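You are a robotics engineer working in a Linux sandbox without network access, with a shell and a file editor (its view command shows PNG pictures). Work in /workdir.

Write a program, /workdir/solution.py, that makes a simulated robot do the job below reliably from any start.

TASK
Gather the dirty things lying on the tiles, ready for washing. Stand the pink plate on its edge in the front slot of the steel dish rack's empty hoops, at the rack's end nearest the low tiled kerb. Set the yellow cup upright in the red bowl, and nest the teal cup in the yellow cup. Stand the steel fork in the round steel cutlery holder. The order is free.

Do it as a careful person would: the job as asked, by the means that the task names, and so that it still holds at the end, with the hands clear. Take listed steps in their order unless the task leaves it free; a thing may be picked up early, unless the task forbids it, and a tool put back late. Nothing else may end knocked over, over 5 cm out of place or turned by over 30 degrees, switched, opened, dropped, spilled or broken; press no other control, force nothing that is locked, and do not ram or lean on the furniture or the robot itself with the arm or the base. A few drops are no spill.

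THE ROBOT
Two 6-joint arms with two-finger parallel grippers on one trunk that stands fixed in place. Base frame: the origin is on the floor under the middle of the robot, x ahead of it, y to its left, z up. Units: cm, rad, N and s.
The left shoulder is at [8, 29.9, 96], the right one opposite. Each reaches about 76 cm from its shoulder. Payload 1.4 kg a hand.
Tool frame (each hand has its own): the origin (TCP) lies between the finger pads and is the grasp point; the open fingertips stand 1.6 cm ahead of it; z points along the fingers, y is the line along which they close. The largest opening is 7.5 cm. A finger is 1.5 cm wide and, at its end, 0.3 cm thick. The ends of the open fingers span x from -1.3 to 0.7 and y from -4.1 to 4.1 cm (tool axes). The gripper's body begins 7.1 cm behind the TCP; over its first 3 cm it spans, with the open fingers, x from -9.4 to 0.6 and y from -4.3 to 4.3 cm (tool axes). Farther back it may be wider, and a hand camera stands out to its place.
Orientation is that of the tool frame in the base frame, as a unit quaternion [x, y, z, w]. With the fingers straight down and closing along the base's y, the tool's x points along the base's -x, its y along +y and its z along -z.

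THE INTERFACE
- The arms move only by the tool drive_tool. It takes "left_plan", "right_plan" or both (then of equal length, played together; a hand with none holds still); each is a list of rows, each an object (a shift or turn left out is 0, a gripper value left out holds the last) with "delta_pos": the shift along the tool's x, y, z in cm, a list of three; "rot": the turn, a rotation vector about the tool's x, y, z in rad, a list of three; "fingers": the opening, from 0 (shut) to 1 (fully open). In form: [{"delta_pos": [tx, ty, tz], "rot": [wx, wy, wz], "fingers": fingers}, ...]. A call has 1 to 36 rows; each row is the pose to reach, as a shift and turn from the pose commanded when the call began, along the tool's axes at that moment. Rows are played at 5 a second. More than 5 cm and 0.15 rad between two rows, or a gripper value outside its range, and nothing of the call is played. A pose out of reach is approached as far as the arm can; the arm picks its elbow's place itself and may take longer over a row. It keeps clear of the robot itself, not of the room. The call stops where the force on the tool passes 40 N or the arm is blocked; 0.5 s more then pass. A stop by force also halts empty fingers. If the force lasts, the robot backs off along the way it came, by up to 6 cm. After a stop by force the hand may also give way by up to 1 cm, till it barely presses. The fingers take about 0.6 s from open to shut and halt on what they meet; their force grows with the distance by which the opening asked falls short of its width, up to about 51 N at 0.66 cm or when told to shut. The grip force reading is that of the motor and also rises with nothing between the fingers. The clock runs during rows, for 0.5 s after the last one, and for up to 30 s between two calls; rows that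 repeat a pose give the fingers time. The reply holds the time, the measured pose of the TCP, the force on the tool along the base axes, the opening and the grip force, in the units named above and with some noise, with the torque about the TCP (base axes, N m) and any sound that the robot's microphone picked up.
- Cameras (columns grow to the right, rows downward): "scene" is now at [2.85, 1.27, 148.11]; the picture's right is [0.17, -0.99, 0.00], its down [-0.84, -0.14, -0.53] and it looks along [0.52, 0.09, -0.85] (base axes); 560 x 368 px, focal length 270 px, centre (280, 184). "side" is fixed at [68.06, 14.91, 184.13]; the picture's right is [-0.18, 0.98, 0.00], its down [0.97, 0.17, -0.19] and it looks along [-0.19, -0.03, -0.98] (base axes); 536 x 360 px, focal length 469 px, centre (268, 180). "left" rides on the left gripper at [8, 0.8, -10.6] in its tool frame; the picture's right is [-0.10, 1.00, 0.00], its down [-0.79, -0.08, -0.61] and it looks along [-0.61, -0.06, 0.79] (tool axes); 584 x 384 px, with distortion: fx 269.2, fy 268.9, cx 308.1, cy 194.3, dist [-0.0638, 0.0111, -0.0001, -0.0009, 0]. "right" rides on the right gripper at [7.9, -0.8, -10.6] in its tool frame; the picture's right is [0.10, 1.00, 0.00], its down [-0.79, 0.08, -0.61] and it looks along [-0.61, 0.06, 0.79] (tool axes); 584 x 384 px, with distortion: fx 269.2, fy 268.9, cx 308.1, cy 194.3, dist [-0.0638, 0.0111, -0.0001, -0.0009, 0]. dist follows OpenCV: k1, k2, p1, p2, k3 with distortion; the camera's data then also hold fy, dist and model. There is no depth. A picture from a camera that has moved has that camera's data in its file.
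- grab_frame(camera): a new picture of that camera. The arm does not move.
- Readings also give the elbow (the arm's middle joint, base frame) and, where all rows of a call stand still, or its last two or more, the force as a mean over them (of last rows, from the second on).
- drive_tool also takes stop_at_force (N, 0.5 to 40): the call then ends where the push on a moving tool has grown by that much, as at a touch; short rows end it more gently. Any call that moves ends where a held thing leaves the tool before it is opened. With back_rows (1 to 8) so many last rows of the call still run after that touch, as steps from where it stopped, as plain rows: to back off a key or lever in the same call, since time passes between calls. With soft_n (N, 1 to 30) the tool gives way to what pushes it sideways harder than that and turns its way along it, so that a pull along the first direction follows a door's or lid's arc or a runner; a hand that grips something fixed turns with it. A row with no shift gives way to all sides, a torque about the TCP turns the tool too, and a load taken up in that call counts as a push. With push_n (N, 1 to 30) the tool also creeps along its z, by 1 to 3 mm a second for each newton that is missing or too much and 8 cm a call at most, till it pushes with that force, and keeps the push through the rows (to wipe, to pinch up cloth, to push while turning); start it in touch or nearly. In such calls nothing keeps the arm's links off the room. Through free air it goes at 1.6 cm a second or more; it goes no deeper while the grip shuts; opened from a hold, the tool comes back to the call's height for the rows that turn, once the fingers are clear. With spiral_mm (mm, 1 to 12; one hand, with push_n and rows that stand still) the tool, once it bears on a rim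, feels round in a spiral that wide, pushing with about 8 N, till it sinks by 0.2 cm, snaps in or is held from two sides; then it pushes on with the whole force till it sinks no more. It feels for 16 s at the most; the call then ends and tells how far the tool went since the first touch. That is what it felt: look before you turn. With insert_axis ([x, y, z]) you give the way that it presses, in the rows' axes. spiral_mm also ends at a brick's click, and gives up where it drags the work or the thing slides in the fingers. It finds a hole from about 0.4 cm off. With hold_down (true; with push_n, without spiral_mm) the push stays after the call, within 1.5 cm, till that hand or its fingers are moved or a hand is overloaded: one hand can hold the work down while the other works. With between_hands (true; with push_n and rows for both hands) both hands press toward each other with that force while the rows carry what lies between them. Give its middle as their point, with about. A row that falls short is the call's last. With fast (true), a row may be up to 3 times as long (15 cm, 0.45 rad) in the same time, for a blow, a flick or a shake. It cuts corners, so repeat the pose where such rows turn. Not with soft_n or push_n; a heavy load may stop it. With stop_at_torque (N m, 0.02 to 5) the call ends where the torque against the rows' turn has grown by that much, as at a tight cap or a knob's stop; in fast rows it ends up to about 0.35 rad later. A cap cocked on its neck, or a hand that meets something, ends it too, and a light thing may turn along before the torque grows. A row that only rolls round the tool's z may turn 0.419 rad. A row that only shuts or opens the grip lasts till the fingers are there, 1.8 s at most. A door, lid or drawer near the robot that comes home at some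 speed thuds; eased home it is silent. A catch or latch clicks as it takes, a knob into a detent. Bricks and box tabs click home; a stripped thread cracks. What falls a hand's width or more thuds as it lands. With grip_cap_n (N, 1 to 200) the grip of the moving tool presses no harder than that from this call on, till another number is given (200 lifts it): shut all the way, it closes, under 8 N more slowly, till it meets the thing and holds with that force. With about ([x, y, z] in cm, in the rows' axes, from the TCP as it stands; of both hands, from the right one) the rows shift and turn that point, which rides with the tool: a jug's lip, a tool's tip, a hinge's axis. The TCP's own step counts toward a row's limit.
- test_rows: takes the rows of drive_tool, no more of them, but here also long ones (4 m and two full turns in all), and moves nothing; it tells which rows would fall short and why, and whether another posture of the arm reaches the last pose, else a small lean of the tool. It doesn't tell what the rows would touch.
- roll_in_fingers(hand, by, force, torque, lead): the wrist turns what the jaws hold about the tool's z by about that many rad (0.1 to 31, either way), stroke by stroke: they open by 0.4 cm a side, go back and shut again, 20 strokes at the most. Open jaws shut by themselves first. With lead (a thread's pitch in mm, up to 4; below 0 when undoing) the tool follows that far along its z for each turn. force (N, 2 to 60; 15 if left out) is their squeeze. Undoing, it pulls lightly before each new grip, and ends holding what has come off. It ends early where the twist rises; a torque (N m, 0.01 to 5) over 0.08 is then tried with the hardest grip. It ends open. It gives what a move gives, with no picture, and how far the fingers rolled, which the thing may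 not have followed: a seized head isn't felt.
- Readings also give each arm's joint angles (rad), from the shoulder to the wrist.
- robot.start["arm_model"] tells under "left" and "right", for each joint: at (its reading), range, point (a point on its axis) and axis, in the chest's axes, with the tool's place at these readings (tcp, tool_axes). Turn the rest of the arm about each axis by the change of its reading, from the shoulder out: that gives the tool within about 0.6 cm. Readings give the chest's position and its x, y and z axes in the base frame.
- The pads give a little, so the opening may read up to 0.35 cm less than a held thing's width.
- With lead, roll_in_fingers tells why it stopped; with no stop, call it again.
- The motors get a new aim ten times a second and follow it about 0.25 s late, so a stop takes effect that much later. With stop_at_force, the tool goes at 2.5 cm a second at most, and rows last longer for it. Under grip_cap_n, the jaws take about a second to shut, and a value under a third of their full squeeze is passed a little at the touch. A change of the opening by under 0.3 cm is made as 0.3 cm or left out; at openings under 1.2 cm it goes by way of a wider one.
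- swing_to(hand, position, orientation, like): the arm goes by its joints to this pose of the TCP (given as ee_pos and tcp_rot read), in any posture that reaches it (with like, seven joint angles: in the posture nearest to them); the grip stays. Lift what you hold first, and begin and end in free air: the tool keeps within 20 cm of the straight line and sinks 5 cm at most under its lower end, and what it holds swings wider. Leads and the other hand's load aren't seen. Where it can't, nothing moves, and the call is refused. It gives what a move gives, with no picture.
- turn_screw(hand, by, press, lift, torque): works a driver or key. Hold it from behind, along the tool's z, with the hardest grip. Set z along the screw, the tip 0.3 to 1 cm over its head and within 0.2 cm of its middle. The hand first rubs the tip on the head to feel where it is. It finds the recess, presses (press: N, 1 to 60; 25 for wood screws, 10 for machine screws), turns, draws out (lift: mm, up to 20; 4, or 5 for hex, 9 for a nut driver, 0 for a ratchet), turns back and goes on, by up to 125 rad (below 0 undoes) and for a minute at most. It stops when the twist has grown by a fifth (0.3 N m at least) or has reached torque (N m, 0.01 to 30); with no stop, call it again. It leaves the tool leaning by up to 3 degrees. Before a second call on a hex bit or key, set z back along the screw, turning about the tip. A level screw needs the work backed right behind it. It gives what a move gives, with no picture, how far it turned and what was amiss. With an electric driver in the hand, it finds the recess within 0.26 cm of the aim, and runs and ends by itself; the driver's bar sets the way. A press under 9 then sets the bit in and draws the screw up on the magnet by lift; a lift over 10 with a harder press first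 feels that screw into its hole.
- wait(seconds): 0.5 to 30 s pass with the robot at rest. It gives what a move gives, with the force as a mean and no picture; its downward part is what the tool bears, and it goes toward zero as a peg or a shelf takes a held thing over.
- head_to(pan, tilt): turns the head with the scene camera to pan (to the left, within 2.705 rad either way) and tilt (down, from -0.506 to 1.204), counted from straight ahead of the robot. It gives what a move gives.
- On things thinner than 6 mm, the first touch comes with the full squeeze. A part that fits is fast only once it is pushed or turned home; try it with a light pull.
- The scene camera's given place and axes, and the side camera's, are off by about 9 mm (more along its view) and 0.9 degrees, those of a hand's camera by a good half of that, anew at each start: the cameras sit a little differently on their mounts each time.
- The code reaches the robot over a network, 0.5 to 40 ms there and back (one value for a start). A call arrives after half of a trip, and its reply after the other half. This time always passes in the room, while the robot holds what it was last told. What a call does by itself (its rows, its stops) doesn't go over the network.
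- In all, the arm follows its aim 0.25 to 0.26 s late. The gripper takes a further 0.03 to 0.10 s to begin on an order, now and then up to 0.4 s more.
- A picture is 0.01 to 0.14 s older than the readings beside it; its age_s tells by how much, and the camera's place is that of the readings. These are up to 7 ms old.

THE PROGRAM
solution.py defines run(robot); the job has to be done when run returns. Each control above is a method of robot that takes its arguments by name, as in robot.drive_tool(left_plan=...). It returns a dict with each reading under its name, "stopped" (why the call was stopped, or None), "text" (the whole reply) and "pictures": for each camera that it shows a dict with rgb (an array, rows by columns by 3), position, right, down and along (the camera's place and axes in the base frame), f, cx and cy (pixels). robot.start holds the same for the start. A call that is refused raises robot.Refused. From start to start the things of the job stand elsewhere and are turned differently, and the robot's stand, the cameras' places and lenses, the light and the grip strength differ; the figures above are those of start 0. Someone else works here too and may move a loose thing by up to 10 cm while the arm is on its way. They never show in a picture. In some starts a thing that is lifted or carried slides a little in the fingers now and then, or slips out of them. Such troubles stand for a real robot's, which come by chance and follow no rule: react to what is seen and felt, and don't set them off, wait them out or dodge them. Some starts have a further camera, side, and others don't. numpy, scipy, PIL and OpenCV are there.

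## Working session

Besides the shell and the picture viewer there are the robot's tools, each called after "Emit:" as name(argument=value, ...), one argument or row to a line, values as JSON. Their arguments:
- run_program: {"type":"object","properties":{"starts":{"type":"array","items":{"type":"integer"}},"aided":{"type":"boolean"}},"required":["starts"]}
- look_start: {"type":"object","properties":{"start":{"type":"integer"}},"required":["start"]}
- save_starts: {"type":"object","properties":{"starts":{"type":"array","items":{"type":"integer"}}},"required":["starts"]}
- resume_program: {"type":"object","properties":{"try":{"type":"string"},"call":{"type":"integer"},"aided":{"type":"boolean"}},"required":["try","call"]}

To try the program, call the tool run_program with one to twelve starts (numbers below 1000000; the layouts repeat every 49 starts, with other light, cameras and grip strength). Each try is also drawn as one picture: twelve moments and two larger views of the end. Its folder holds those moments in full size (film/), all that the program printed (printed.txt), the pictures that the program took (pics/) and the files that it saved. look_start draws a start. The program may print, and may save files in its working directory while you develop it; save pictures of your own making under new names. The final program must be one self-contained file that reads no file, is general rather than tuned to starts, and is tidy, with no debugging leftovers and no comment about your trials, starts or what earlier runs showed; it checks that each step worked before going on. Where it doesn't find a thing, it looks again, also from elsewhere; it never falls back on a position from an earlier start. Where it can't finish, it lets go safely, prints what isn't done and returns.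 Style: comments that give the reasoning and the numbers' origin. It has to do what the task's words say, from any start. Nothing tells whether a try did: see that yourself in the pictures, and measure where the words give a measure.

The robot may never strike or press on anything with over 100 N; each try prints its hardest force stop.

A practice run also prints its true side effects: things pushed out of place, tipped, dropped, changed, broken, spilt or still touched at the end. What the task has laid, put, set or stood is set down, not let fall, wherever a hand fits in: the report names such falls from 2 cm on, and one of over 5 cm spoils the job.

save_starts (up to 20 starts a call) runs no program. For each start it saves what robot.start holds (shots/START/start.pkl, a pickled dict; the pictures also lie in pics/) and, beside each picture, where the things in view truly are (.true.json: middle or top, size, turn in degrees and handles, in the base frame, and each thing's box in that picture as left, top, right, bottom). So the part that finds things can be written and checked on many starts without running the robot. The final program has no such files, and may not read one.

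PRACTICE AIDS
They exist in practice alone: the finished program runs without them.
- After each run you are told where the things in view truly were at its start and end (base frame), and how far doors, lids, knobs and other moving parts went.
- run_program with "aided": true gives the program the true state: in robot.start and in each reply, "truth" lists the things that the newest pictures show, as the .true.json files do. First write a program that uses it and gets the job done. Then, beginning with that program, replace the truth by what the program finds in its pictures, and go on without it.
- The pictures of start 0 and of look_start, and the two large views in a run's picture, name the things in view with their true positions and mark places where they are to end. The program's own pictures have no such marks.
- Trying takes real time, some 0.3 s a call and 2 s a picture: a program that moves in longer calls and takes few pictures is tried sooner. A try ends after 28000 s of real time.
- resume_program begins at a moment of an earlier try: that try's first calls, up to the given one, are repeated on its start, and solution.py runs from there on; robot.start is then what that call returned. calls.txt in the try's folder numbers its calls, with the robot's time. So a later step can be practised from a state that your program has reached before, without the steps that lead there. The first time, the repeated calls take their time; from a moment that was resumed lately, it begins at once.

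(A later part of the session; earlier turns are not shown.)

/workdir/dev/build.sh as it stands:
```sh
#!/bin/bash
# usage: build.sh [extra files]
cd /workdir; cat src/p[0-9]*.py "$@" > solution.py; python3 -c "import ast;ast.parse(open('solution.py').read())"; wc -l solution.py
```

```bash
cd /workdir && cat src/p6_job.py
```

```text
# --------------------------------------------------------------------------------------------
# Knowing the place: where the things are, where they belong, and from where to see them
# --------------------------------------------------------------------------------------------
WORK_MIDDLE = np.array([-35.0, -12.0, TILES])
YELLOW_SEAT, TEAL_SEAT = 76.0, 80.5            # the bowl's floor; the taper stops a cup 4.5 cm higher
UNKNOWN_THINGS = (COUNTER_EDGE, -10, -52, 24, 0, HOLDER_TOP + 0.5)   # all of them fit under this box
LOOKOUTS = [(-48, -22), (-48, 8), (-28, 5), (-30, -30), (-48, -40), (-36, -12)]   # cover the tiles


def pointing(heading, pitch, roll=0.0):
    """A tool orientation: fingers down, raised by pitch toward the heading, then rolled."""
    return turn(2, heading) @ turn(1, -pitch) @ FINGERS_DOWN @ turn(2, roll)


def in_slot(x, lean, up=0.0, spin=0.0):
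    """The plate on edge, hollow side to the front and leaning that way; spin turns it in itself.

    Its rim rests at x on the two rails, 7.9 cm to each side and thus 7.2 cm below its middle.
    """
    return (shift(x, -0.3, RAIL_TOP - 0.1 + up) @ turn(1, -lean) @ shift(z=7.2)
            @ turn(1, -math.pi / 2) @ shift(z=-3.3) @ turn(2, spin))


class Workplace:
    def __init__(self, robot):
        self.robot, self.reading = robot, robot.start
        self.base = None                       # the robot's base in the room frame
        self.plate = Round("pink plate", PLATE_RINGS, (-55, -10), 0.24, PLATE_SPHERES)
        self.bowl = Round("red bowl", BOWL_RINGS, (-10, 22), 0.45)
        self.yellow = Round("yellow cup", CUP_RINGS, (26, 65), 0.42, CUP_SPHERES)
        self.teal = Round("teal cup", CUP_RINGS, (160, 205), 0.28, CUP_SPHERES)
        self.holder = Round("cutlery holder", HOLDER_RINGS)
        self.fork = Thing("fork", FORK_POINTS, FORK_SPHERES)
        self.dishes = [self.bowl, self.teal, self.yellow, self.plate]
        self.things = [*self.dishes, self.holder, self.fork]
        self.placed = set()                    # the things last seen where they belong
        self.doubtful = set()                  # those that may have fallen over
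        self.dropped = set()                   # those that slipped and have not been taken up since
        self.fork_may_stand = False            # from when it is let go until it is seen on the tiles
        self.searching = True                  # while so, something unseen may be anywhere
        self.arms = [Arm(self, "left"), Arm(self, "right")]

    def other(self, arm):
        return self.arms[arm is self.arms[0]]

    def obstacles(self, arm, ignore=(), hollow=()):
        """Boxes, cylinders and spheres to keep clear of; the hand may reach into hollow things."""
        boxes = np.vstack([FIXED_BOXES, UNKNOWN_THINGS]) if self.searching else FIXED_BOXES
        cylinders, spheres = list(FIXED_CYLINDERS), [PAN_HANDLE, *self.other(arm).spheres()]
        for thing in self.things:
            if thing.pose is None or thing in ignore or thing is arm.thing:
                continue
            points = carry(thing.pose, thing.points)
            if thing is self.holder and self.fork_may_stand:
                cylinders.append((*thing.pose[:2, 3], 9, 94))        # the handle may lean any way
            elif thing is self.fork:
                spheres.append(carry_spheres(thing.pose, thing.spheres))
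            elif thing in hollow:
                spheres.append(np.column_stack([points, np.full(len(points), 0.2)]))
            else:
                middle = (points.min(0) + points.max(0))[:2] / 2
                cylinders.append((*middle, np.linalg.norm(points[:, :2] - middle, axis=1).max(),
                                  points[:, 2].max()))
        return boxes, np.array(cylinders), np.vstack(spheres)

    # ---- the head camera ----

    def set_base(self, view, camera):
        """Takes the stand from a head picture; the counter is level, so only its turn counts."""
        stand = camera @ inverse(view.pose)
        x, y, _ = carry(inverse(stand), WORK_MIDDLE)
        self.base = shift(*WORK_MIDDLE[:2]) @ turn(2, math.atan2(stand[1, 0], stand[0, 0])) @ shift(-x, -y)
        self.scene_correction = inverse(self.base @ view.pose) @ camera

    def find_room(self):
        view = View(self.reading["pictures"]["scene"])
        pan = self.reading["head pan, tilt"][0]
        for aside in (0, 0.5, -0.5, None):
            camera, match = locate_room(view)
            if match > 0.12:                   # 0.15 with half of the hoops hidden, 0.3 with all
                self.set_base(view, camera)
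                x, y, z = carry(inverse(self.base), WORK_MIDDLE + (8, 0, 0)) - (0, 0, 148)
                self.robot.head_to(pan=math.atan2(y, x), tilt=min(1.2, math.atan2(-z, math.hypot(x, y))))
                return
            if aside is not None:
                self.robot.head_to(pan=pan + aside, tilt=0.8)
                view = View(self.robot.grab_frame(camera="scene")["pictures"]["scene"])
        raise Trouble("the dish rack is not in sight")

    def overview(self):
        view = View(self.robot.grab_frame(camera="scene")["pictures"]["scene"])
        view = view.at(self.base @ view.pose @ self.scene_correction)
        x, _, agreeing = register(view, np.diag([0.4] * 3 + [0.4 * DEG] * 3) ** 2)
        return view.at(view.pose @ twist(x)) if agreeing >= 8 else view

    # ---- the hand cameras ----

    def park(self, arm):
        """Folds an arm that is over the tiles out to its own side, as far as the room allows."""
        hand, _ = arm.spheres()
        if hand[:, 1].max() < -44 or hand[:, 1].min() > 40:
            return
        obstacles = self.obstacles(arm)
        postures = [np.array([-yaw * DEG, lean, 1.65 - lean, 1.45, math.pi / 2, 0])
                    for yaw in range(70, -21, -10) for lean in (-0.1, -0.3)]
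        for goal in sorted(postures, key=lambda q: -min(arm.clearance(q, obstacles), 5))[:3]:
            try:
                if np.abs(arm.q - goal).max() > 0.1:
                    arm.travel(goal)
                return
            except Trouble as trouble:
                print(f"parking: {trouble}")

    def viewpoints(self, arm, target):
        """Free postures from which the hand camera sees the target past the fingers, with costs."""
        obstacles, found = self.obstacles(arm), []
        x, y, _ = target - carry(self.base, (6, 30 * arm.side, 0))
        sight = arm.eye[:3, :3] @ unit((0, -0.3, 1))         # the picture's free upper half
        for distance, pitch, swing, roll in itertools.product(
                (28, 34, 42), (-15, 0, 15, 30, 45), (0, -35, 35), (0, -70, 70)):
            pose = (shift(*target) @ pointing(math.atan2(y, x) + swing * DEG, pitch * DEG, roll * DEG)
                    @ shift(*-(arm.eye[:3, 3] + distance * sight)))
            q = arm.posture(pose)
            if slack(q) > 0.15 and arm.clearance(q, obstacles) > 4.5:
                slant = math.acos(-(pose[:3, :3] @ sight)[2])
                line = np.linspace((*target, 0), (*(pose @ arm.eye)[:3, 3], 4), 15)
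                hidden = box_gaps(carry_spheres(inverse(self.base), line), OWN_BOXES).min() < 0
                found.append((distance / 10 + 3 * slant + abs(swing) / 50 + abs(roll) / 80 + 3 * hidden, q))
        return sorted(found, key=lambda f: f[0])

    def calibrate(self, arm, poses):
        """Shows the tile joints to the hand camera until the fingertips' place in these poses is known."""
        postures = [arm.posture(pose) for pose in poses]
        for target in ((-36, -12), (-32, -6), (-40, -22), (-36, -12), (-42, -6)):
            worst = max(postures, key=arm.unsureness)
            if arm.unsureness(worst) < 0.28:
                return
            choices = self.viewpoints(arm, np.array([*target, TILES]))[:40]
            if choices:
                arm.travel(min(choices, key=lambda c: arm.unsureness(worst, after=c[1]) + c[0] / 60)[1])
                arm.look()
        if max(map(arm.unsureness, postures)) > 0.7:
            raise Trouble(f"the {arm.name} hand camera finds no tile joints")

    def look_at(self, spot, earlier=()):
        """A picture of a spot by an empty hand, 30 degrees off the earlier ones; None if none gets there."""
        target = np.array([*spot, TILES + 3])

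        def cost(choice):
            cost, arm, q = choice
            sight = unit((arm.tool(q) @ arm.eye)[:3, 3] - target)
            return cost + sum(12 * max(0, sight @ unit(view.pose[:3, 3] - target) - 0.85) for view in earlier)

        choices = [(cost, arm, q) for arm in self.arms if arm.thing is None
                   for cost, q in self.viewpoints(arm, target)]
        for _, arm, q in sorted(choices, key=cost)[:3]:
            try:
                if self.other(arm).thing is None:
                    self.park(self.other(arm))
                self.calibrate(arm, [arm.tool(q)])
                arm.travel(q)
                return arm.look()
            except Trouble as trouble:
                print(f"looking: {trouble}")
        return None

    # ---- finding the things ----

    def goal(self, thing):
        """Where a round thing belongs, if it has such a place."""
        if thing is self.plate:
            return in_slot(-0.5, 0)
        if thing is not self.bowl and self.bowl.pose is not None:
            return shift(*self.bowl.pose[:2, 3], YELLOW_SEAT if thing is self.yellow else TEAL_SEAT)
        return None

    def in_place(self, thing, pose):
        """Whether this pose is the thing's goal. The plate may lean by 20 degrees on a hoop."""
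        goal = self.goal(thing)
        if goal is None or pose is None:
            return False
        off = np.abs(carry(pose, thing.middle) - carry(goal, thing.middle))
        tilt = math.acos(min(1, pose[:3, 2] @ goal[:3, 2]))
        return np.all(off < (2.8, 2.8, 2.2)) and tilt < (32 if thing is self.plate else 14) * DEG

    def holder_clue(self, views):
        return max((search_holder(view, self.dishes) for view in views), key=lambda fit: fit[1])

    def fork_clue(self, views):
        """Where the stained tines suggest the fork, and how strongly; views that agree add up."""
        last = FORK_RESTS[0] if self.fork.pose is None else way_up(self.fork.pose)
        best = (None, 0.0)
        for rest, likelihood in zip(FORK_RESTS, FORK_ODDS) if len(views) > 1 else [(last, 1)]:
            fits = [fit for fit in (search_fork(view, self.things[:-1], rest) for view in views) if fit[1] > 0]
            for pose, _ in sorted(fits, key=lambda fit: -fit[1]):
                support = sum(score for other, score in fits if np.all(np.less(apart(pose, other), (2, 0.15))))
                if likelihood * support > best[1]:
                    best = (pose, likelihood * support)
        return best

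    def see_fork(self, views):
        """Only the edges in a hand picture tell which way up a fork lies that may have fallen."""
        pose, support = self.fork_clue(views)
        if pose is None or len(views) == 1:
            return pose if support > FORK_CLUE and self.fork not in self.doubtful else None
        choices = [(likelihood, [fit_fork(view, pose, rest) for view in views[1:]])
                   for rest, likelihood in zip(FORK_RESTS, FORK_ODDS)]
        _, fits = max(choices, key=lambda choice: sum((choice[0] * score) ** 4 for _, score in choice[1]))
        close, score = max(fits, key=lambda fit: fit[1])
        if score > (0.33 if support > FORK_CLUE else 0.42):
            return close
        return pose if support > FORK_CLUE and len(views) > 3 else None

    def see(self, views, thing):
        """The thing's pose if the views show it clearly enough, else None."""
        if thing is self.holder:
            pose, score = self.holder_clue(views)
            return pose if score > 0.26 else None                    # it scores 0.3 or more, others 0.2
        if thing is self.fork:
            return self.see_fork(views)
        goal = self.goal(thing)
        if thing is self.yellow and self.teal in self.placed:
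            return goal                        # mostly hidden, but nothing else holds the teal cup there
        # One outline fits a standing thing as well as a lying or a raised one, so one view will
        # only do for a thing that is untouched or still where it was.
        at_goal, was_there = LOOSE if thing is self.plate else SLIDING / 2, self.in_place(thing, thing.pose)
        if thing.pose is not None and thing not in self.doubtful:
            start, spread = (goal, at_goal) if was_there else (thing.pose, SLIDING / 2)
            for view in views:
                pose, share = fit_outline([view], thing, start, spread)
                if share > 0.5 and self.in_place(thing, pose) == was_there:
                    return pose
        spots = colour_spots(views, thing)
        fits = [best_fit(views, thing, [shift(*spot, TILES) for spot in spots], SLIDING)]
        if len(views) == 1:
            return fits[0][0] if thing.pose is None and thing not in self.doubtful and fits[0][1] > 0.45 else None
        if goal is not None:
            fits.append(fit_outline(views, thing, goal, at_goal))
        if thing.pose is not None or thing in self.doubtful:
            pose, share = best_fit(views, thing, tumbled(views, thing), LOOSE)
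            if pose is not None:               # with more freedom it always fits a little better
                fits += [(pose, share / 1.15), fit_outline(views, thing, settled(thing, pose), SLIDING)]
        pose, share = max(fits, key=lambda fit: fit[1])
        return pose if share > (1.05 if thing in self.doubtful else 0.6) else None

    def hints(self, views, thing):
        """Spots where something like the thing shows, too faintly to be sure."""
        if thing is self.fork:
            pose, support = self.fork_clue(views)
            return [carry(pose, fork_points(3.0))[:2]] if support > FORK_CLUE / 2 else []
        if thing is self.holder:
            pose, score = self.holder_clue(views)
            return [pose[:2, 3]] if score > 0.18 else []
        return colour_spots(views, thing)

    def search(self, views, thing):
        """Adds hand pictures until a thing is seen: where it seems to show, where it was, all over."""
        pose = self.see(views[:1], thing)
        if pose is None and len(views) > 1:
            pose = self.see(views, thing)
        spots, looks = ([] if thing.pose is None else [thing.pose[:2, 3]]) + LOOKOUTS, 0
        while pose is None and spots:
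            hints = self.hints(views, thing) if looks % 4 < 3 else []
            view, looks = self.look_at(hints[0] if hints else spots.pop(0), views), looks + 1
            if view is not None:
                views.append(view)
                pose = self.see(views, thing)
        return pose

    def survey(self):
        """Finds all things anew: with the head, and what that leaves open with the hands."""
        self.searching = True
        for arm in self.arms:
            self.park(arm)
        views = [self.overview()]
        for thing in self.things:
            if thing is self.fork and thing in self.placed:
                continue
            thing.pose = self.search(views, thing)
            if thing.pose is None:
                self.doubtful.add(thing)
            else:
                self.doubtful.discard(thing)
            self.placed.discard(thing)
            if thing in self.dishes and self.in_place(thing, thing.pose):
                self.placed.add(thing)
        self.fork_may_stand &= self.fork.pose is None or self.fork in self.placed
        for arm in self.arms:
            self.park(arm)
        self.searching = False
```

```bash
cd /workdir && dev/build.sh dev/dbg.py && cat dev/dbg.py
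```

```text
2058 solution.py


# ---- experiment helpers ----
import pickle, time, traceback
np.set_printoptions(precision=2,suppress=True,linewidth=170)
_log=open('log.txt','w'); _views=[]
def log(*a): print(*a,file=_log,flush=True)
_print=print
def print(*a,**k):
    _print(*a,**k)
    if 'file' not in k: log('PRINT',*a)
def desc(P):
    return f"{P[:3,3]} z-axis {P[:3,2]} tilt {math.degrees(math.acos(max(-1,min(1,P[2,2])))):.1f}"
def _save(name,v,T,gap,place):
    d=dict(v.__dict__); d.pop('grey'); d.pop('hsv')
    with open('views.pkl','ab') as f: pickle.dump((name,d,T,gap,{t.name:t.pose for t in place.things},[(a.thing and a.thing.name,a.held,a.tool()) for a in place.arms]),f)
    _views.append(name); return len(_views)-1
_look=Arm.look
def _look2(self):
    v=_look(self); k=_save(self.name,v,self.tool(),self.gap,self.place); log('  look',k,self.name,'sd %.2f'%self.unsureness(self.q)); return v
Arm.look=_look2
_ov=Workplace.overview
def _ov2(self):
    v=_ov(self); log('  overview',_save('scene',v,None,None,self)); return v
Workplace.overview=_ov2
def _notes(r): return [l for l in r['text'].split('\n') if any(w in l.lower() for w in('reach','sound','heard','thud','micro','left the'))] or ''
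_play=Arm.play
def _play2(self,path,*a,**k):
    goal=self.tool(path[-1]); n=len(path)
    try: _play(self,path,*a,**k)
    finally:
        r=self.place.reading; T=self.tool()
        log(f"   t={r['t']:.1f} {self.name} {n} rows at",T[:3,3],'err',T[:3,3]-goal[:3,3],'%.1f deg'%(apart(T,goal)[1]/DEG),'F',np.array(r[self.name+'_force']),'gap',self.gap,r[self.name+'_grasp_force'],'slack %.2f'%slack(self.q),r['stopped'] or '',_notes(r))
Arm.play=_play2
_fing=Arm.fingers
def _fing2(self,gap,**k):
    _fing(self,gap,**k); r=self.place.reading; log(f"   t={r['t']:.1f} fingers",gap,'->',self.gap,r[self.name+'_grasp_force'],self.tool()[:3,3],'F',np.array(r[self.name+'_force']),r['stopped'] or '',_notes(r))
Arm.fingers=_fing2
def _wrap(cls,name,after=None):
    f=getattr(cls,name)
    def g(self,*a,**k):
        t0=time.process_time(); log(f'>{name}',*[getattr(x,'name','') for x in a])
        try: r=f(self,*a,**k)
        except Trouble as t: log(f'!{name}:',t); raise
        if after: after(self,r,*a)
        if time.process_time()-t0>3: log(f'<{name} cpu {time.process_time()-t0:.0f}s')
        return r
    setattr(cls,name,g)
def _sv(self,r):
    for t in self.things: log('    ',t.name,None if t.pose is None else (t.pose[:3,3].round(1).tolist(),round(math.atan2(t.pose[1,0],t.pose[0,0])/DEG),round(math.acos(min(1,t.pose[2,2]))/DEG)),'PLACED' if t in self.placed else '')
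_wrap(Workplace,'survey',_sv)
for _n in 'look_at move_fork sweep_fork slide move_cup draw_plate tip_up set_yellow nest_teal rack_plate stand_fork reach_for lift let_go back_out recover'.split(): _wrap(Job,_n)
_wrap(Job,'refit',lambda s,r,v,t:log('     ->',t.pose[:3,3],round(math.atan2(t.pose[1,0],t.pose[0,0])/DEG)))
_wrap(Job,'look_in_hand',lambda s,r,a:log('     held',untwist(a.held)[:3],a.held[:3,2],a.held[:3,0]))
_run=run
_last={}
_NAMES=('pink plate','red bowl','yellow cup','teal cup','fork','steel spoon holder')
def tlog(job,*names,r=None):
    r=r or job.robot.grab_frame(camera='side')
    for t in r.get('truth',[]):
        if t['name'] in (names or _NAMES) and 'centre' in t:
            c=carry(job.base,t['centre']); key=(*np.round(c*2),t.get('tilt'))
            if names or _last.get(t['name'])!=key:
                _last[t['name']]=key
                est=''
                for a in job.arms:
                    if a.thing and a.thing.name==t['name']:
                        P=a.tool()@a.held; est=f'  IN HAND est-true {carry(P,getattr(a.thing,"middle",(0,0,1.1)))-c} est tilt {math.acos(P[2,2])/DEG:.0f}'
                log('      TRUE',t['name'],c,'tilt',t.get('tilt'),'yaw %.0f'%(t.get('yaw',0)+math.atan2(job.base[1,0],job.base[0,0])/DEG),t.get('foot_top_z'),est)
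_init=Workplace.__init__
class _Spy:
    def __init__(s,robot,job): s.r=robot; s.job=job
    def __getattr__(s,n): return getattr(s.r,n)
    def grab_frame(s,camera):
        r=s.r.grab_frame(camera=camera)
        if s.job.base is not None and camera!='side': tlog(s.job,r=r)
        return r
def _init2(self,robot): _init(self,_Spy(robot,self))
Workplace.__init__=_init2
def run(robot):
    try: _run(robot)
    except BaseException: log(traceback.format_exc()); raise
```

```bash
cd /workdir && cat src/p1_geometry.py src/p2_room.py
```

```text
import copy
import itertools
import math

import cv2
import numpy as np
from scipy.ndimage import gaussian_filter1d, map_coordinates
from scipy.optimize import least_squares
from scipy.sparse.csgraph import dijkstra
from scipy.spatial.transform import Rotation


class Trouble(Exception):
    """A step did not work out; the message says what was seen or felt."""


# --------------------------------------------------------------------------------------------
# Geometry. Poses are 4 x 4 matrices, lengths are in cm.
# --------------------------------------------------------------------------------------------
DEG = math.pi / 180
UP = np.array([0.0, 0.0, 1.0])


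def unit(v):
    return np.asarray(v, float) / np.linalg.norm(v)


def shift(x=0.0, y=0.0, z=0.0):
    pose = np.eye(4)
    pose[:3, 3] = x, y, z
    return pose


def turn(axis, angle):
    """Turn about x (0), y (1) or z (2)."""
    pose = np.eye(4)
    a, b = (axis + 1) % 3, (axis + 2) % 3
    pose[a, a] = pose[b, b] = math.cos(angle)
    pose[b, a] = math.sin(angle)
    pose[a, b] = -pose[b, a]
    return pose


def twist(six):
    """The pose made of a shift and a rotation vector."""
    pose = shift(*six[:3])
    pose[:3, :3] = cv2.Rodrigues(np.array(six[3:], float))[0]
    return pose


def untwist(pose):
    return np.r_[pose[:3, 3], Rotation.from_matrix(pose[:3, :3]).as_rotvec()]


def inverse(pose):
    back = np.eye(4)
    back[:3, :3] = pose[:3, :3].T
    back[:3, 3] = -pose[:3, :3].T @ pose[:3, 3]
    return back


def carry(pose, points):
    return np.asarray(points, float) @ pose[:3, :3].T + pose[:3, 3]


def apart(a, b):
    """Distance and angle between two poses."""
    cosine = (np.sum(a[:3, :3] * b[:3, :3]) - 1) / 2
    return np.linalg.norm(a[:3, 3] - b[:3, 3]), math.acos(min(1.0, max(-1.0, cosine)))


def nudge(pose, pivot, six):
    """A pose shifted and turned along the room's axes, about a point in its own frame."""
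    middle = carry(pose, pivot)
    return shift(*middle) @ twist(six) @ shift(*-middle) @ pose


def between(a, b, count):
    """Evenly spaced poses after a, up to b."""
    step = untwist(inverse(a) @ b)
    return [a @ twist(step * (k + 1) / count) for k in range(count)]


def circle(radius, z=0.0, count=48):
    angles = np.arange(count) * 2 * math.pi / count
    return np.column_stack([radius * np.cos(angles), radius * np.sin(angles), np.full(count, z)])


def jacobian(function, x, step=1e-4):
    at_x = function(x)
    return np.column_stack([(function(x + step * e) - at_x) / step for e in np.eye(len(x))])


# --------------------------------------------------------------------------------------------
# Arm kinematics, in closed form from the axes in robot.start["arm_model"]: a turning base,
# three parallel joints, a sideways joint and a roll. The left arm counts three joints the
# other way round.
# --------------------------------------------------------------------------------------------
UPPER_ARM, FOREARM, WRIST_LINK, FOREARM_KINK = 26.4, 25.225, 7.4, 0.2405
WRIST_IN_TOOL = np.array([-4.4, 0.0, -16.63])
JOINT_LOW = np.array([-2.583, -1.536, 0.035, -1.536, 0.035, -2.059])
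JOINT_HIGH = np.array([3.019, 2.059, 3.054, 1.536, 3.107, 2.059])
FINGERS_DOWN = np.diag([-1.0, 1.0, -1.0, 1.0])
FULL_GAP = 7.5


def links(side, q):
    """Poses of upper arm, forearm, wrist link and tool in the base frame; side is 1 for left."""
    upper = shift(6, 30 * side, 96) @ turn(2, -side * q[0]) @ shift(2) @ turn(1, q[1])
    fore = upper @ shift(z=UPPER_ARM) @ turn(1, q[2])
    wrist = (fore @ turn(1, -FOREARM_KINK) @ shift(z=FOREARM)
             @ turn(1, q[3] + FOREARM_KINK - math.pi) @ shift(z=-WRIST_LINK))
    tool = (wrist @ turn(0, side * (q[4] - math.pi / 2)) @ turn(2, side * q[5])
            @ FINGERS_DOWN @ shift(*-WRIST_IN_TOOL))
    return upper, fore, wrist, tool


def forward(side, q):
    return links(side, q)[3]


def backward(side, tool):
    """Joint angles for a tool pose, elbow up, or None if it is too far away."""
    x, y, z = carry(tool, WRIST_IN_TOOL) - (6, 30 * side, 96)
    yaw = math.atan2(y, x)
    local = turn(2, -yaw) @ tool @ FINGERS_DOWN
    pitch = math.atan2(local[0, 2], local[2, 2])
    sideways = math.asin(min(1.0, max(-1.0, -local[1, 2])))
    roll = math.atan2(local[1, 0], local[1, 1])
    out = math.hypot(x, y) - 2 + WRIST_LINK * math.sin(pitch)
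    up = z + WRIST_LINK * math.cos(pitch)
    cosine = (out ** 2 + up ** 2 - UPPER_ARM ** 2 - FOREARM ** 2) / (2 * UPPER_ARM * FOREARM)
    if abs(cosine) > 1:
        return None
    bend = math.acos(cosine)
    lift = math.atan2(out, up) - math.atan2(FOREARM * math.sin(bend), UPPER_ARM + FOREARM * cosine)
    elbow = bend + FOREARM_KINK
    return np.array([-side * yaw, lift, elbow, pitch + math.pi - lift - elbow,
                     math.pi / 2 + side * sideways, side * roll])


def slack(q):
    """How far (rad) a posture stays from the joints' ends and from a fully stretched elbow."""
    if q is None:
        return -1.0
    return min((q - JOINT_LOW).min(), (JOINT_HIGH - q).min(), (q[2] - FOREARM_KINK) / 2)


# --------------------------------------------------------------------------------------------
# Pictures
# --------------------------------------------------------------------------------------------
class View:
    """A picture together with its camera's pose."""

    def __init__(self, picture):
        self.rgb = picture["rgb"]
        u, _, v = np.linalg.svd(np.column_stack([picture[k] for k in ("right", "down", "along")]))
        self.pose = shift(*picture["position"])
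        self.pose[:3, :3] = u @ v
        self.focal = np.array([picture["f"], picture.get("fy", picture["f"])], float)
        self.centre = np.array([picture["cx"], picture["cy"]], float)
        self.distortion = np.array(picture.get("dist", [0] * 5), float)
        # Logarithmic grey makes contrasts the same under any exposure.
        self.grey = np.log(cv2.cvtColor(self.rgb, cv2.COLOR_RGB2GRAY).astype(np.float32) + 12)
        self.hsv = cv2.split(cv2.cvtColor(self.rgb.astype(np.float32), cv2.COLOR_RGB2HSV))

    def at(self, pose):
        other = copy.copy(self)
        other.pose = pose
        return other

    def project(self, points):
        """Pixels of points; those behind or far beside the camera land outside the picture."""
        local = (np.asarray(points, float) - self.pose[:3, 3]) @ self.pose[:3, :3]
        depth = np.maximum(local[..., 2], 1e-3)
        x, y = local[..., 0] / depth, local[..., 1] / depth
        k1, k2, p1, p2, k3 = self.distortion
        r2 = np.minimum(x * x + y * y, 2.5)
        gain = 1 + r2 * (k1 + r2 * (k2 + r2 * k3))
        bent = np.stack([x * gain + 2 * p1 * x * y + p2 * (r2 + 2 * x * x),
                         y * gain + 2 * p2 * x * y + p1 * (r2 + 2 * y * y)], -1)
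        return np.where(local[..., 2:] > 1, bent * self.focal + self.centre, -999.0)

    def rays(self, pixels):
        (fx, fy), (cx, cy) = self.focal, self.centre
        lens = np.array([[fx, 0, cx], [0, fy, cy], [0, 0, 1]])
        flat = cv2.undistortPoints(np.array(pixels, float).reshape(-1, 1, 2), lens, self.distortion)
        return np.column_stack([flat[:, 0], np.ones(len(flat))]) @ self.pose[:3, :3].T

    def on_level(self, pixels, z):
        rays, eye = self.rays(pixels), self.pose[:3, 3]
        return eye + rays * ((z - eye[2]) / rays[:, 2:])

    def sample(self, image, points):
        """Values of a float image where the points appear, NaN outside it."""
        return lookup(image, self.project(points))


def grid(xs, ys, z):
    return np.stack([*np.meshgrid(xs, ys, indexing="ij"), np.full((len(xs), len(ys)), z)], -1)


def lookup(image, pixels):
    flat = pixels.reshape(-1, 2).astype(np.float32)
    padded = np.resize(flat, (-(-len(flat) // 1024), 1024, 2))   # remap wants a modest 2-D map
    values = cv2.remap(image, padded, None, cv2.INTER_LINEAR, borderValue=(np.nan,) * 4)
    return values.reshape(-1, *image.shape[2:])[:len(flat)].reshape(pixels.shape[:-1] + image.shape[2:])


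# --------------------------------------------------------------------------------------------
# The washing place. The room frame has its origin on the floor under the plate's slot, x into
# the rack, y toward the kerb and z up. The fixtures' shapes are given in this frame; where the
# frame lies is found in the pictures. Sizes are triangulated from camera views.
# --------------------------------------------------------------------------------------------
TILES = 75.0                                   # height of the counter
COUNTER_EDGE = -58.0
# Tile joints as (axis they are constant in, that coordinate, from, to).
TILE_JOINTS = [(0, -43.3, -58, 21), (0, -23.3, -58, 21), (1, 4.65, -56, -9),
               (1, -15.35, -56, -9), (1, -35.35, -56, -9), (1, -55.35, -56, -9)]
RAIL_TOP = 88.6                                # the rails that carry the hoops and the plate
HOOP_X = [-2.9, 3.0, 8.4, 13.3, 19.0, 24.4]    # the slot lies between the first two
HOOP_HALF_WIDTH, HOOP_RISE = 8.4, 5.8
FAR_HOOPS = (2.1, -52.0, 0.0)                  # the same hoops again, at the rack's other end


def hoop(x, angles):
    return np.column_stack([np.full(len(angles), x), HOOP_HALF_WIDTH * np.sin(angles),
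                            RAIL_TOP + HOOP_RISE * np.cos(angles)])


def joint_marks(view, reach):
    """Finds the dark tile joints within reach (cm) of where the view expects them.

    Returns the marks' rays in the camera's frame, their axes and their true coordinates.
    """
    across = np.arange(-reach - 0.7, reach + 0.71, 0.1)
    along = np.linspace(-1.4, 1.4, 9)
    marks = []
    for axis, place, first, last in TILE_JOINTS:
        stations = np.arange(first, last, 2.5)
        points = np.full((len(stations), len(along), len(across), 3), TILES)
        points[..., axis] = place + across
        points[..., 1 - axis] = (stations[:, None] + along)[..., None]
        grey = view.sample(view.grey, points)
        depth = np.nan_to_num(np.minimum(grey[..., :-14], grey[..., 14:]) - grey[..., 7:-7], nan=-1)
        # The tiles' dots are dark too, but only a joint is dark all along a station.
        depth = gaussian_filter1d(np.sort(depth, 1)[:, 2:6].mean(1), 1.0, axis=1)
        for profile, station in zip(depth, stations):
            k = profile.argmax()
            if profile[k] > 0.09 and 0 < k < len(profile) - 1:
                weight = np.clip(profile - 0.4 * profile[k], 0, None)
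                weight[np.abs(np.arange(len(profile)) - k) > 4] = 0
                point = np.full(3, TILES)
                point[axis], point[1 - axis] = place + np.average(across[7:-7], weights=weight), station
                marks.append((*point, axis, place))
    marks = np.reshape(marks, (-1, 5))
    return carry(inverse(view.pose), marks[:, :3]), marks[:, 3].astype(int), marks[:, 4]


def register(view, prior, guess=np.zeros(6)):
    """Corrects a camera pose of known uncertainty until the tile joints fit.

    Returns the correction (a twist in the camera's frame), its covariance and how many marks
    agree within a millimetre, counted for the direction of joints that has fewer.
    """
    x, stiffness = np.array(guess, float), np.linalg.inv(prior)
    for reach, scales in ((3.0, (1.0, 0.4)), (1.2, (0.3, 0.12)), (0.6, (0.07,))):
        rays, axes, places = joint_marks(view.at(view.pose @ twist(x)), reach)
        if len(rays) < 8:
            return np.zeros(6), prior, 0

        def misses(x):
            pose = view.pose @ twist(x)
            d = rays @ pose[:3, :3].T
            return pose[axes, 3] + d[np.arange(len(d)), axes] * (TILES - pose[2, 3]) / d[:, 2] - places

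        for scale in np.repeat(scales, 5):     # ever less weight for marks that do not fit
            miss, slope = misses(x), jacobian(misses, x)
            weighted = slope.T / (1 + (miss / scale) ** 2) ** 2 / 0.1 ** 2
            information = weighted @ slope + stiffness
            x = x - np.linalg.solve(information, weighted @ miss + stiffness @ x)
    return x, np.linalg.inv(information), np.bincount(axes[np.abs(misses(x)) < 0.1], minlength=2).min()


def tile_matches(view):
    """Poses of the base in the room frame at which the tile joints fit a view in the base frame."""
    steps = np.arange(-75, 75, 0.25)
    middle = shift(50)                         # the middle of the arms' working space
    plan = np.nan_to_num(view.sample(view.grey, carry(middle, grid(steps, steps, TILES))))
    pattern = np.zeros((2, 121, 121), np.float32)            # 1 cm a cell, origin in the middle
    for axis, place, first, last in TILE_JOINTS:
        pattern[axis, 60 + round(place), 60 + first:60 + last] = 1
    found = []
    for degrees in np.arange(-80, 81, 1.5):    # the robot faces the counter, more or less
        spin = cv2.getRotationMatrix2D((len(steps) / 2,) * 2, -degrees, 1)
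        turned, score = cv2.warpAffine(plan, spin, plan.shape), 0
        for axis, image in enumerate((turned, turned.T)):
            smooth = cv2.blur(image, (13, 1))
            before, behind = np.roll(smooth, 3, 0), np.roll(smooth, -3, 0)
            depth = np.minimum(before, behind) - smooth - np.abs(before - behind) / 2
            lines = cv2.dilate(np.clip(depth - 0.04, 0, 0.12), np.ones((7, 1)))[::4, ::4]
            match = cv2.filter2D(lines, -1, pattern[axis], borderType=cv2.BORDER_CONSTANT)
            score = score + (match.T if axis else match)
        for i, j in np.argwhere(score == cv2.dilate(score, np.ones((9, 9)))):
            found.append((score[i, j], degrees, steps[4 * i], steps[4 * j]))
    return [inverse(middle @ turn(2, degrees * DEG) @ shift(x, y))
            for _, degrees, x, y in sorted(found, reverse=True)[:30]]


def rack_match(view, slop):
    """How well bright wires show where the empty hoops should be, give or take slop (cm)."""
    wires = np.vstack([hoop(x, np.linspace(-0.9, 0.9, 11)) for x in HOOP_X])
    wires = np.vstack([wires, wires + FAR_HOOPS])
    tries = np.array(list(itertools.product(np.arange(-slop, slop + 0.01, 0.4), [-slop, 0, slop], [0])))
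    points = wires + tries[:, None]
    wire, before, behind = (view.sample(view.grey, points + (dx, 0, 0)) for dx in (0, -2, 2))
    return np.clip(np.nan_to_num(wire - np.maximum(before, behind)), -0.1, 0.4).mean(1).max()


def scene_prior(pose):
    """Uncertainty of the scene camera's pose: its mount (0.9 cm, 0.9 degrees) and the stand."""
    def with_stand(x):
        return untwist(inverse(pose) @ shift(x[0], x[1]) @ turn(2, x[2]) @ pose)

    slope = jacobian(with_stand, np.zeros(3)) * (3.0, 3.0, 3 * DEG)
    return slope @ slope.T + np.diag([0.9] * 3 + [0.9 * DEG] * 3) ** 2


def locate_room(view):
    """Returns the scene camera's pose in the room frame and how well the rack matched.

    The tile joints repeat, so several frames fit them; the hoops pick the right one.
    """
    candidates = [view.at(base @ view.pose) for base in tile_matches(view)]
    best = (None, 0.0)
    for placed in sorted(candidates, key=lambda c: -rack_match(c, 2.0))[:8]:
        x, _, agreeing = register(placed, scene_prior(placed.pose))
        match = rack_match(placed.at(placed.pose @ twist(x)), 0.8) * min(1, agreeing / 18)
        if match > best[1]:
            best = (placed.pose @ twist(x), match)
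    return best


# --------------------------------------------------------------------------------------------
# The fingers as the hand camera sees them
# --------------------------------------------------------------------------------------------
# Corners of a finger's outline in the tool frame, y counted outward from the pad.
FINGER_OUTLINE = np.array([[0.42, 3.23, -6.9], [0.37, 0.9, -1.0], [0.42, 0.37, 1.68],
                           [0.31, 0.11, 1.70], [-0.87, 0.05, 1.42], [-4.83, 0.29, -2.82]])


def fit_hand_camera(view, gap):
    """The camera's true pose in the tool frame, from the outline of the open fingers.

    The mount is off by about 5 mm, too much for a thin fork. The view is in the tool frame.
    """
    pieces = list(zip(FINGER_OUTLINE, FINGER_OUTLINE[1:], (10, 10, 2, 4, 12)))
    points = np.vstack([a + np.outer((np.arange(n) + 0.5) / n, b - a) for a, b, n in pieces])
    ways = np.vstack([np.tile(unit(b - a), (n, 1)) for a, b, n in pieces])
    half, mirror = len(points), np.array([1, -1, 1])
    points = points + (0, gap / 2, 0)
    points, ways = np.vstack([points, points * mirror]), np.vstack([ways, -ways * mirror])
    bright = cv2.GaussianBlur(np.log(view.rgb.astype(np.float32).max(2) + 12), (0, 0), 0.8)

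    def value(pixels):
        return map_coordinates(bright, [pixels[..., 1], pixels[..., 0]], order=1, mode="nearest")

    def seen(x, points=points):
        return view.at(view.pose @ twist(x)).project(points)

    def outward(x):
        way = seen(x, points + 0.01 * ways) - seen(x)
        return np.column_stack([-way[:, 1], way[:, 0]]) / np.linalg.norm(way, axis=1)[:, None]

    # First slide each dark outline over the picture, then settle on the edges themselves.
    x = np.zeros(6)
    pixels, normals = seen(x), outward(x)
    slides = np.array(list(itertools.product(range(-36, 37), repeat=2)), float)
    for finger in (slice(0, half), slice(half, None)):
        slid = pixels[finger] + slides[:, None]
        contrast = value(slid + 3 * normals[finger]) - value(slid - 3 * normals[finger])
        pixels[finger] = slid[np.clip(contrast, -0.3, 0.5).mean(1).argmax()]
    x[:3] = least_squares(lambda t: (seen(np.r_[t, 0, 0, 0]) - pixels).ravel(), x[:3]).x
    steps = np.arange(-4, 4.1, 0.25)[:, None, None]
    for _ in range(3):
        normals = outward(x)
        near = seen(x) + steps * normals
        rise = np.exp(value(near + 0.7 * normals)) - np.exp(value(near - 0.7 * normals))
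        edges = near[rise.argmax(0), np.arange(len(points))]
        clear = value(edges + 2.5 * normals) - value(edges - 2.5 * normals) > 0.3
        x = least_squares(lambda x: np.r_[((seen(x) - edges) * normals).sum(1) * clear,
                                          x[:3] / 0.5, x[3:] / 0.006], x, loss="soft_l1").x
    return view.pose @ twist(x), clear.mean()
```

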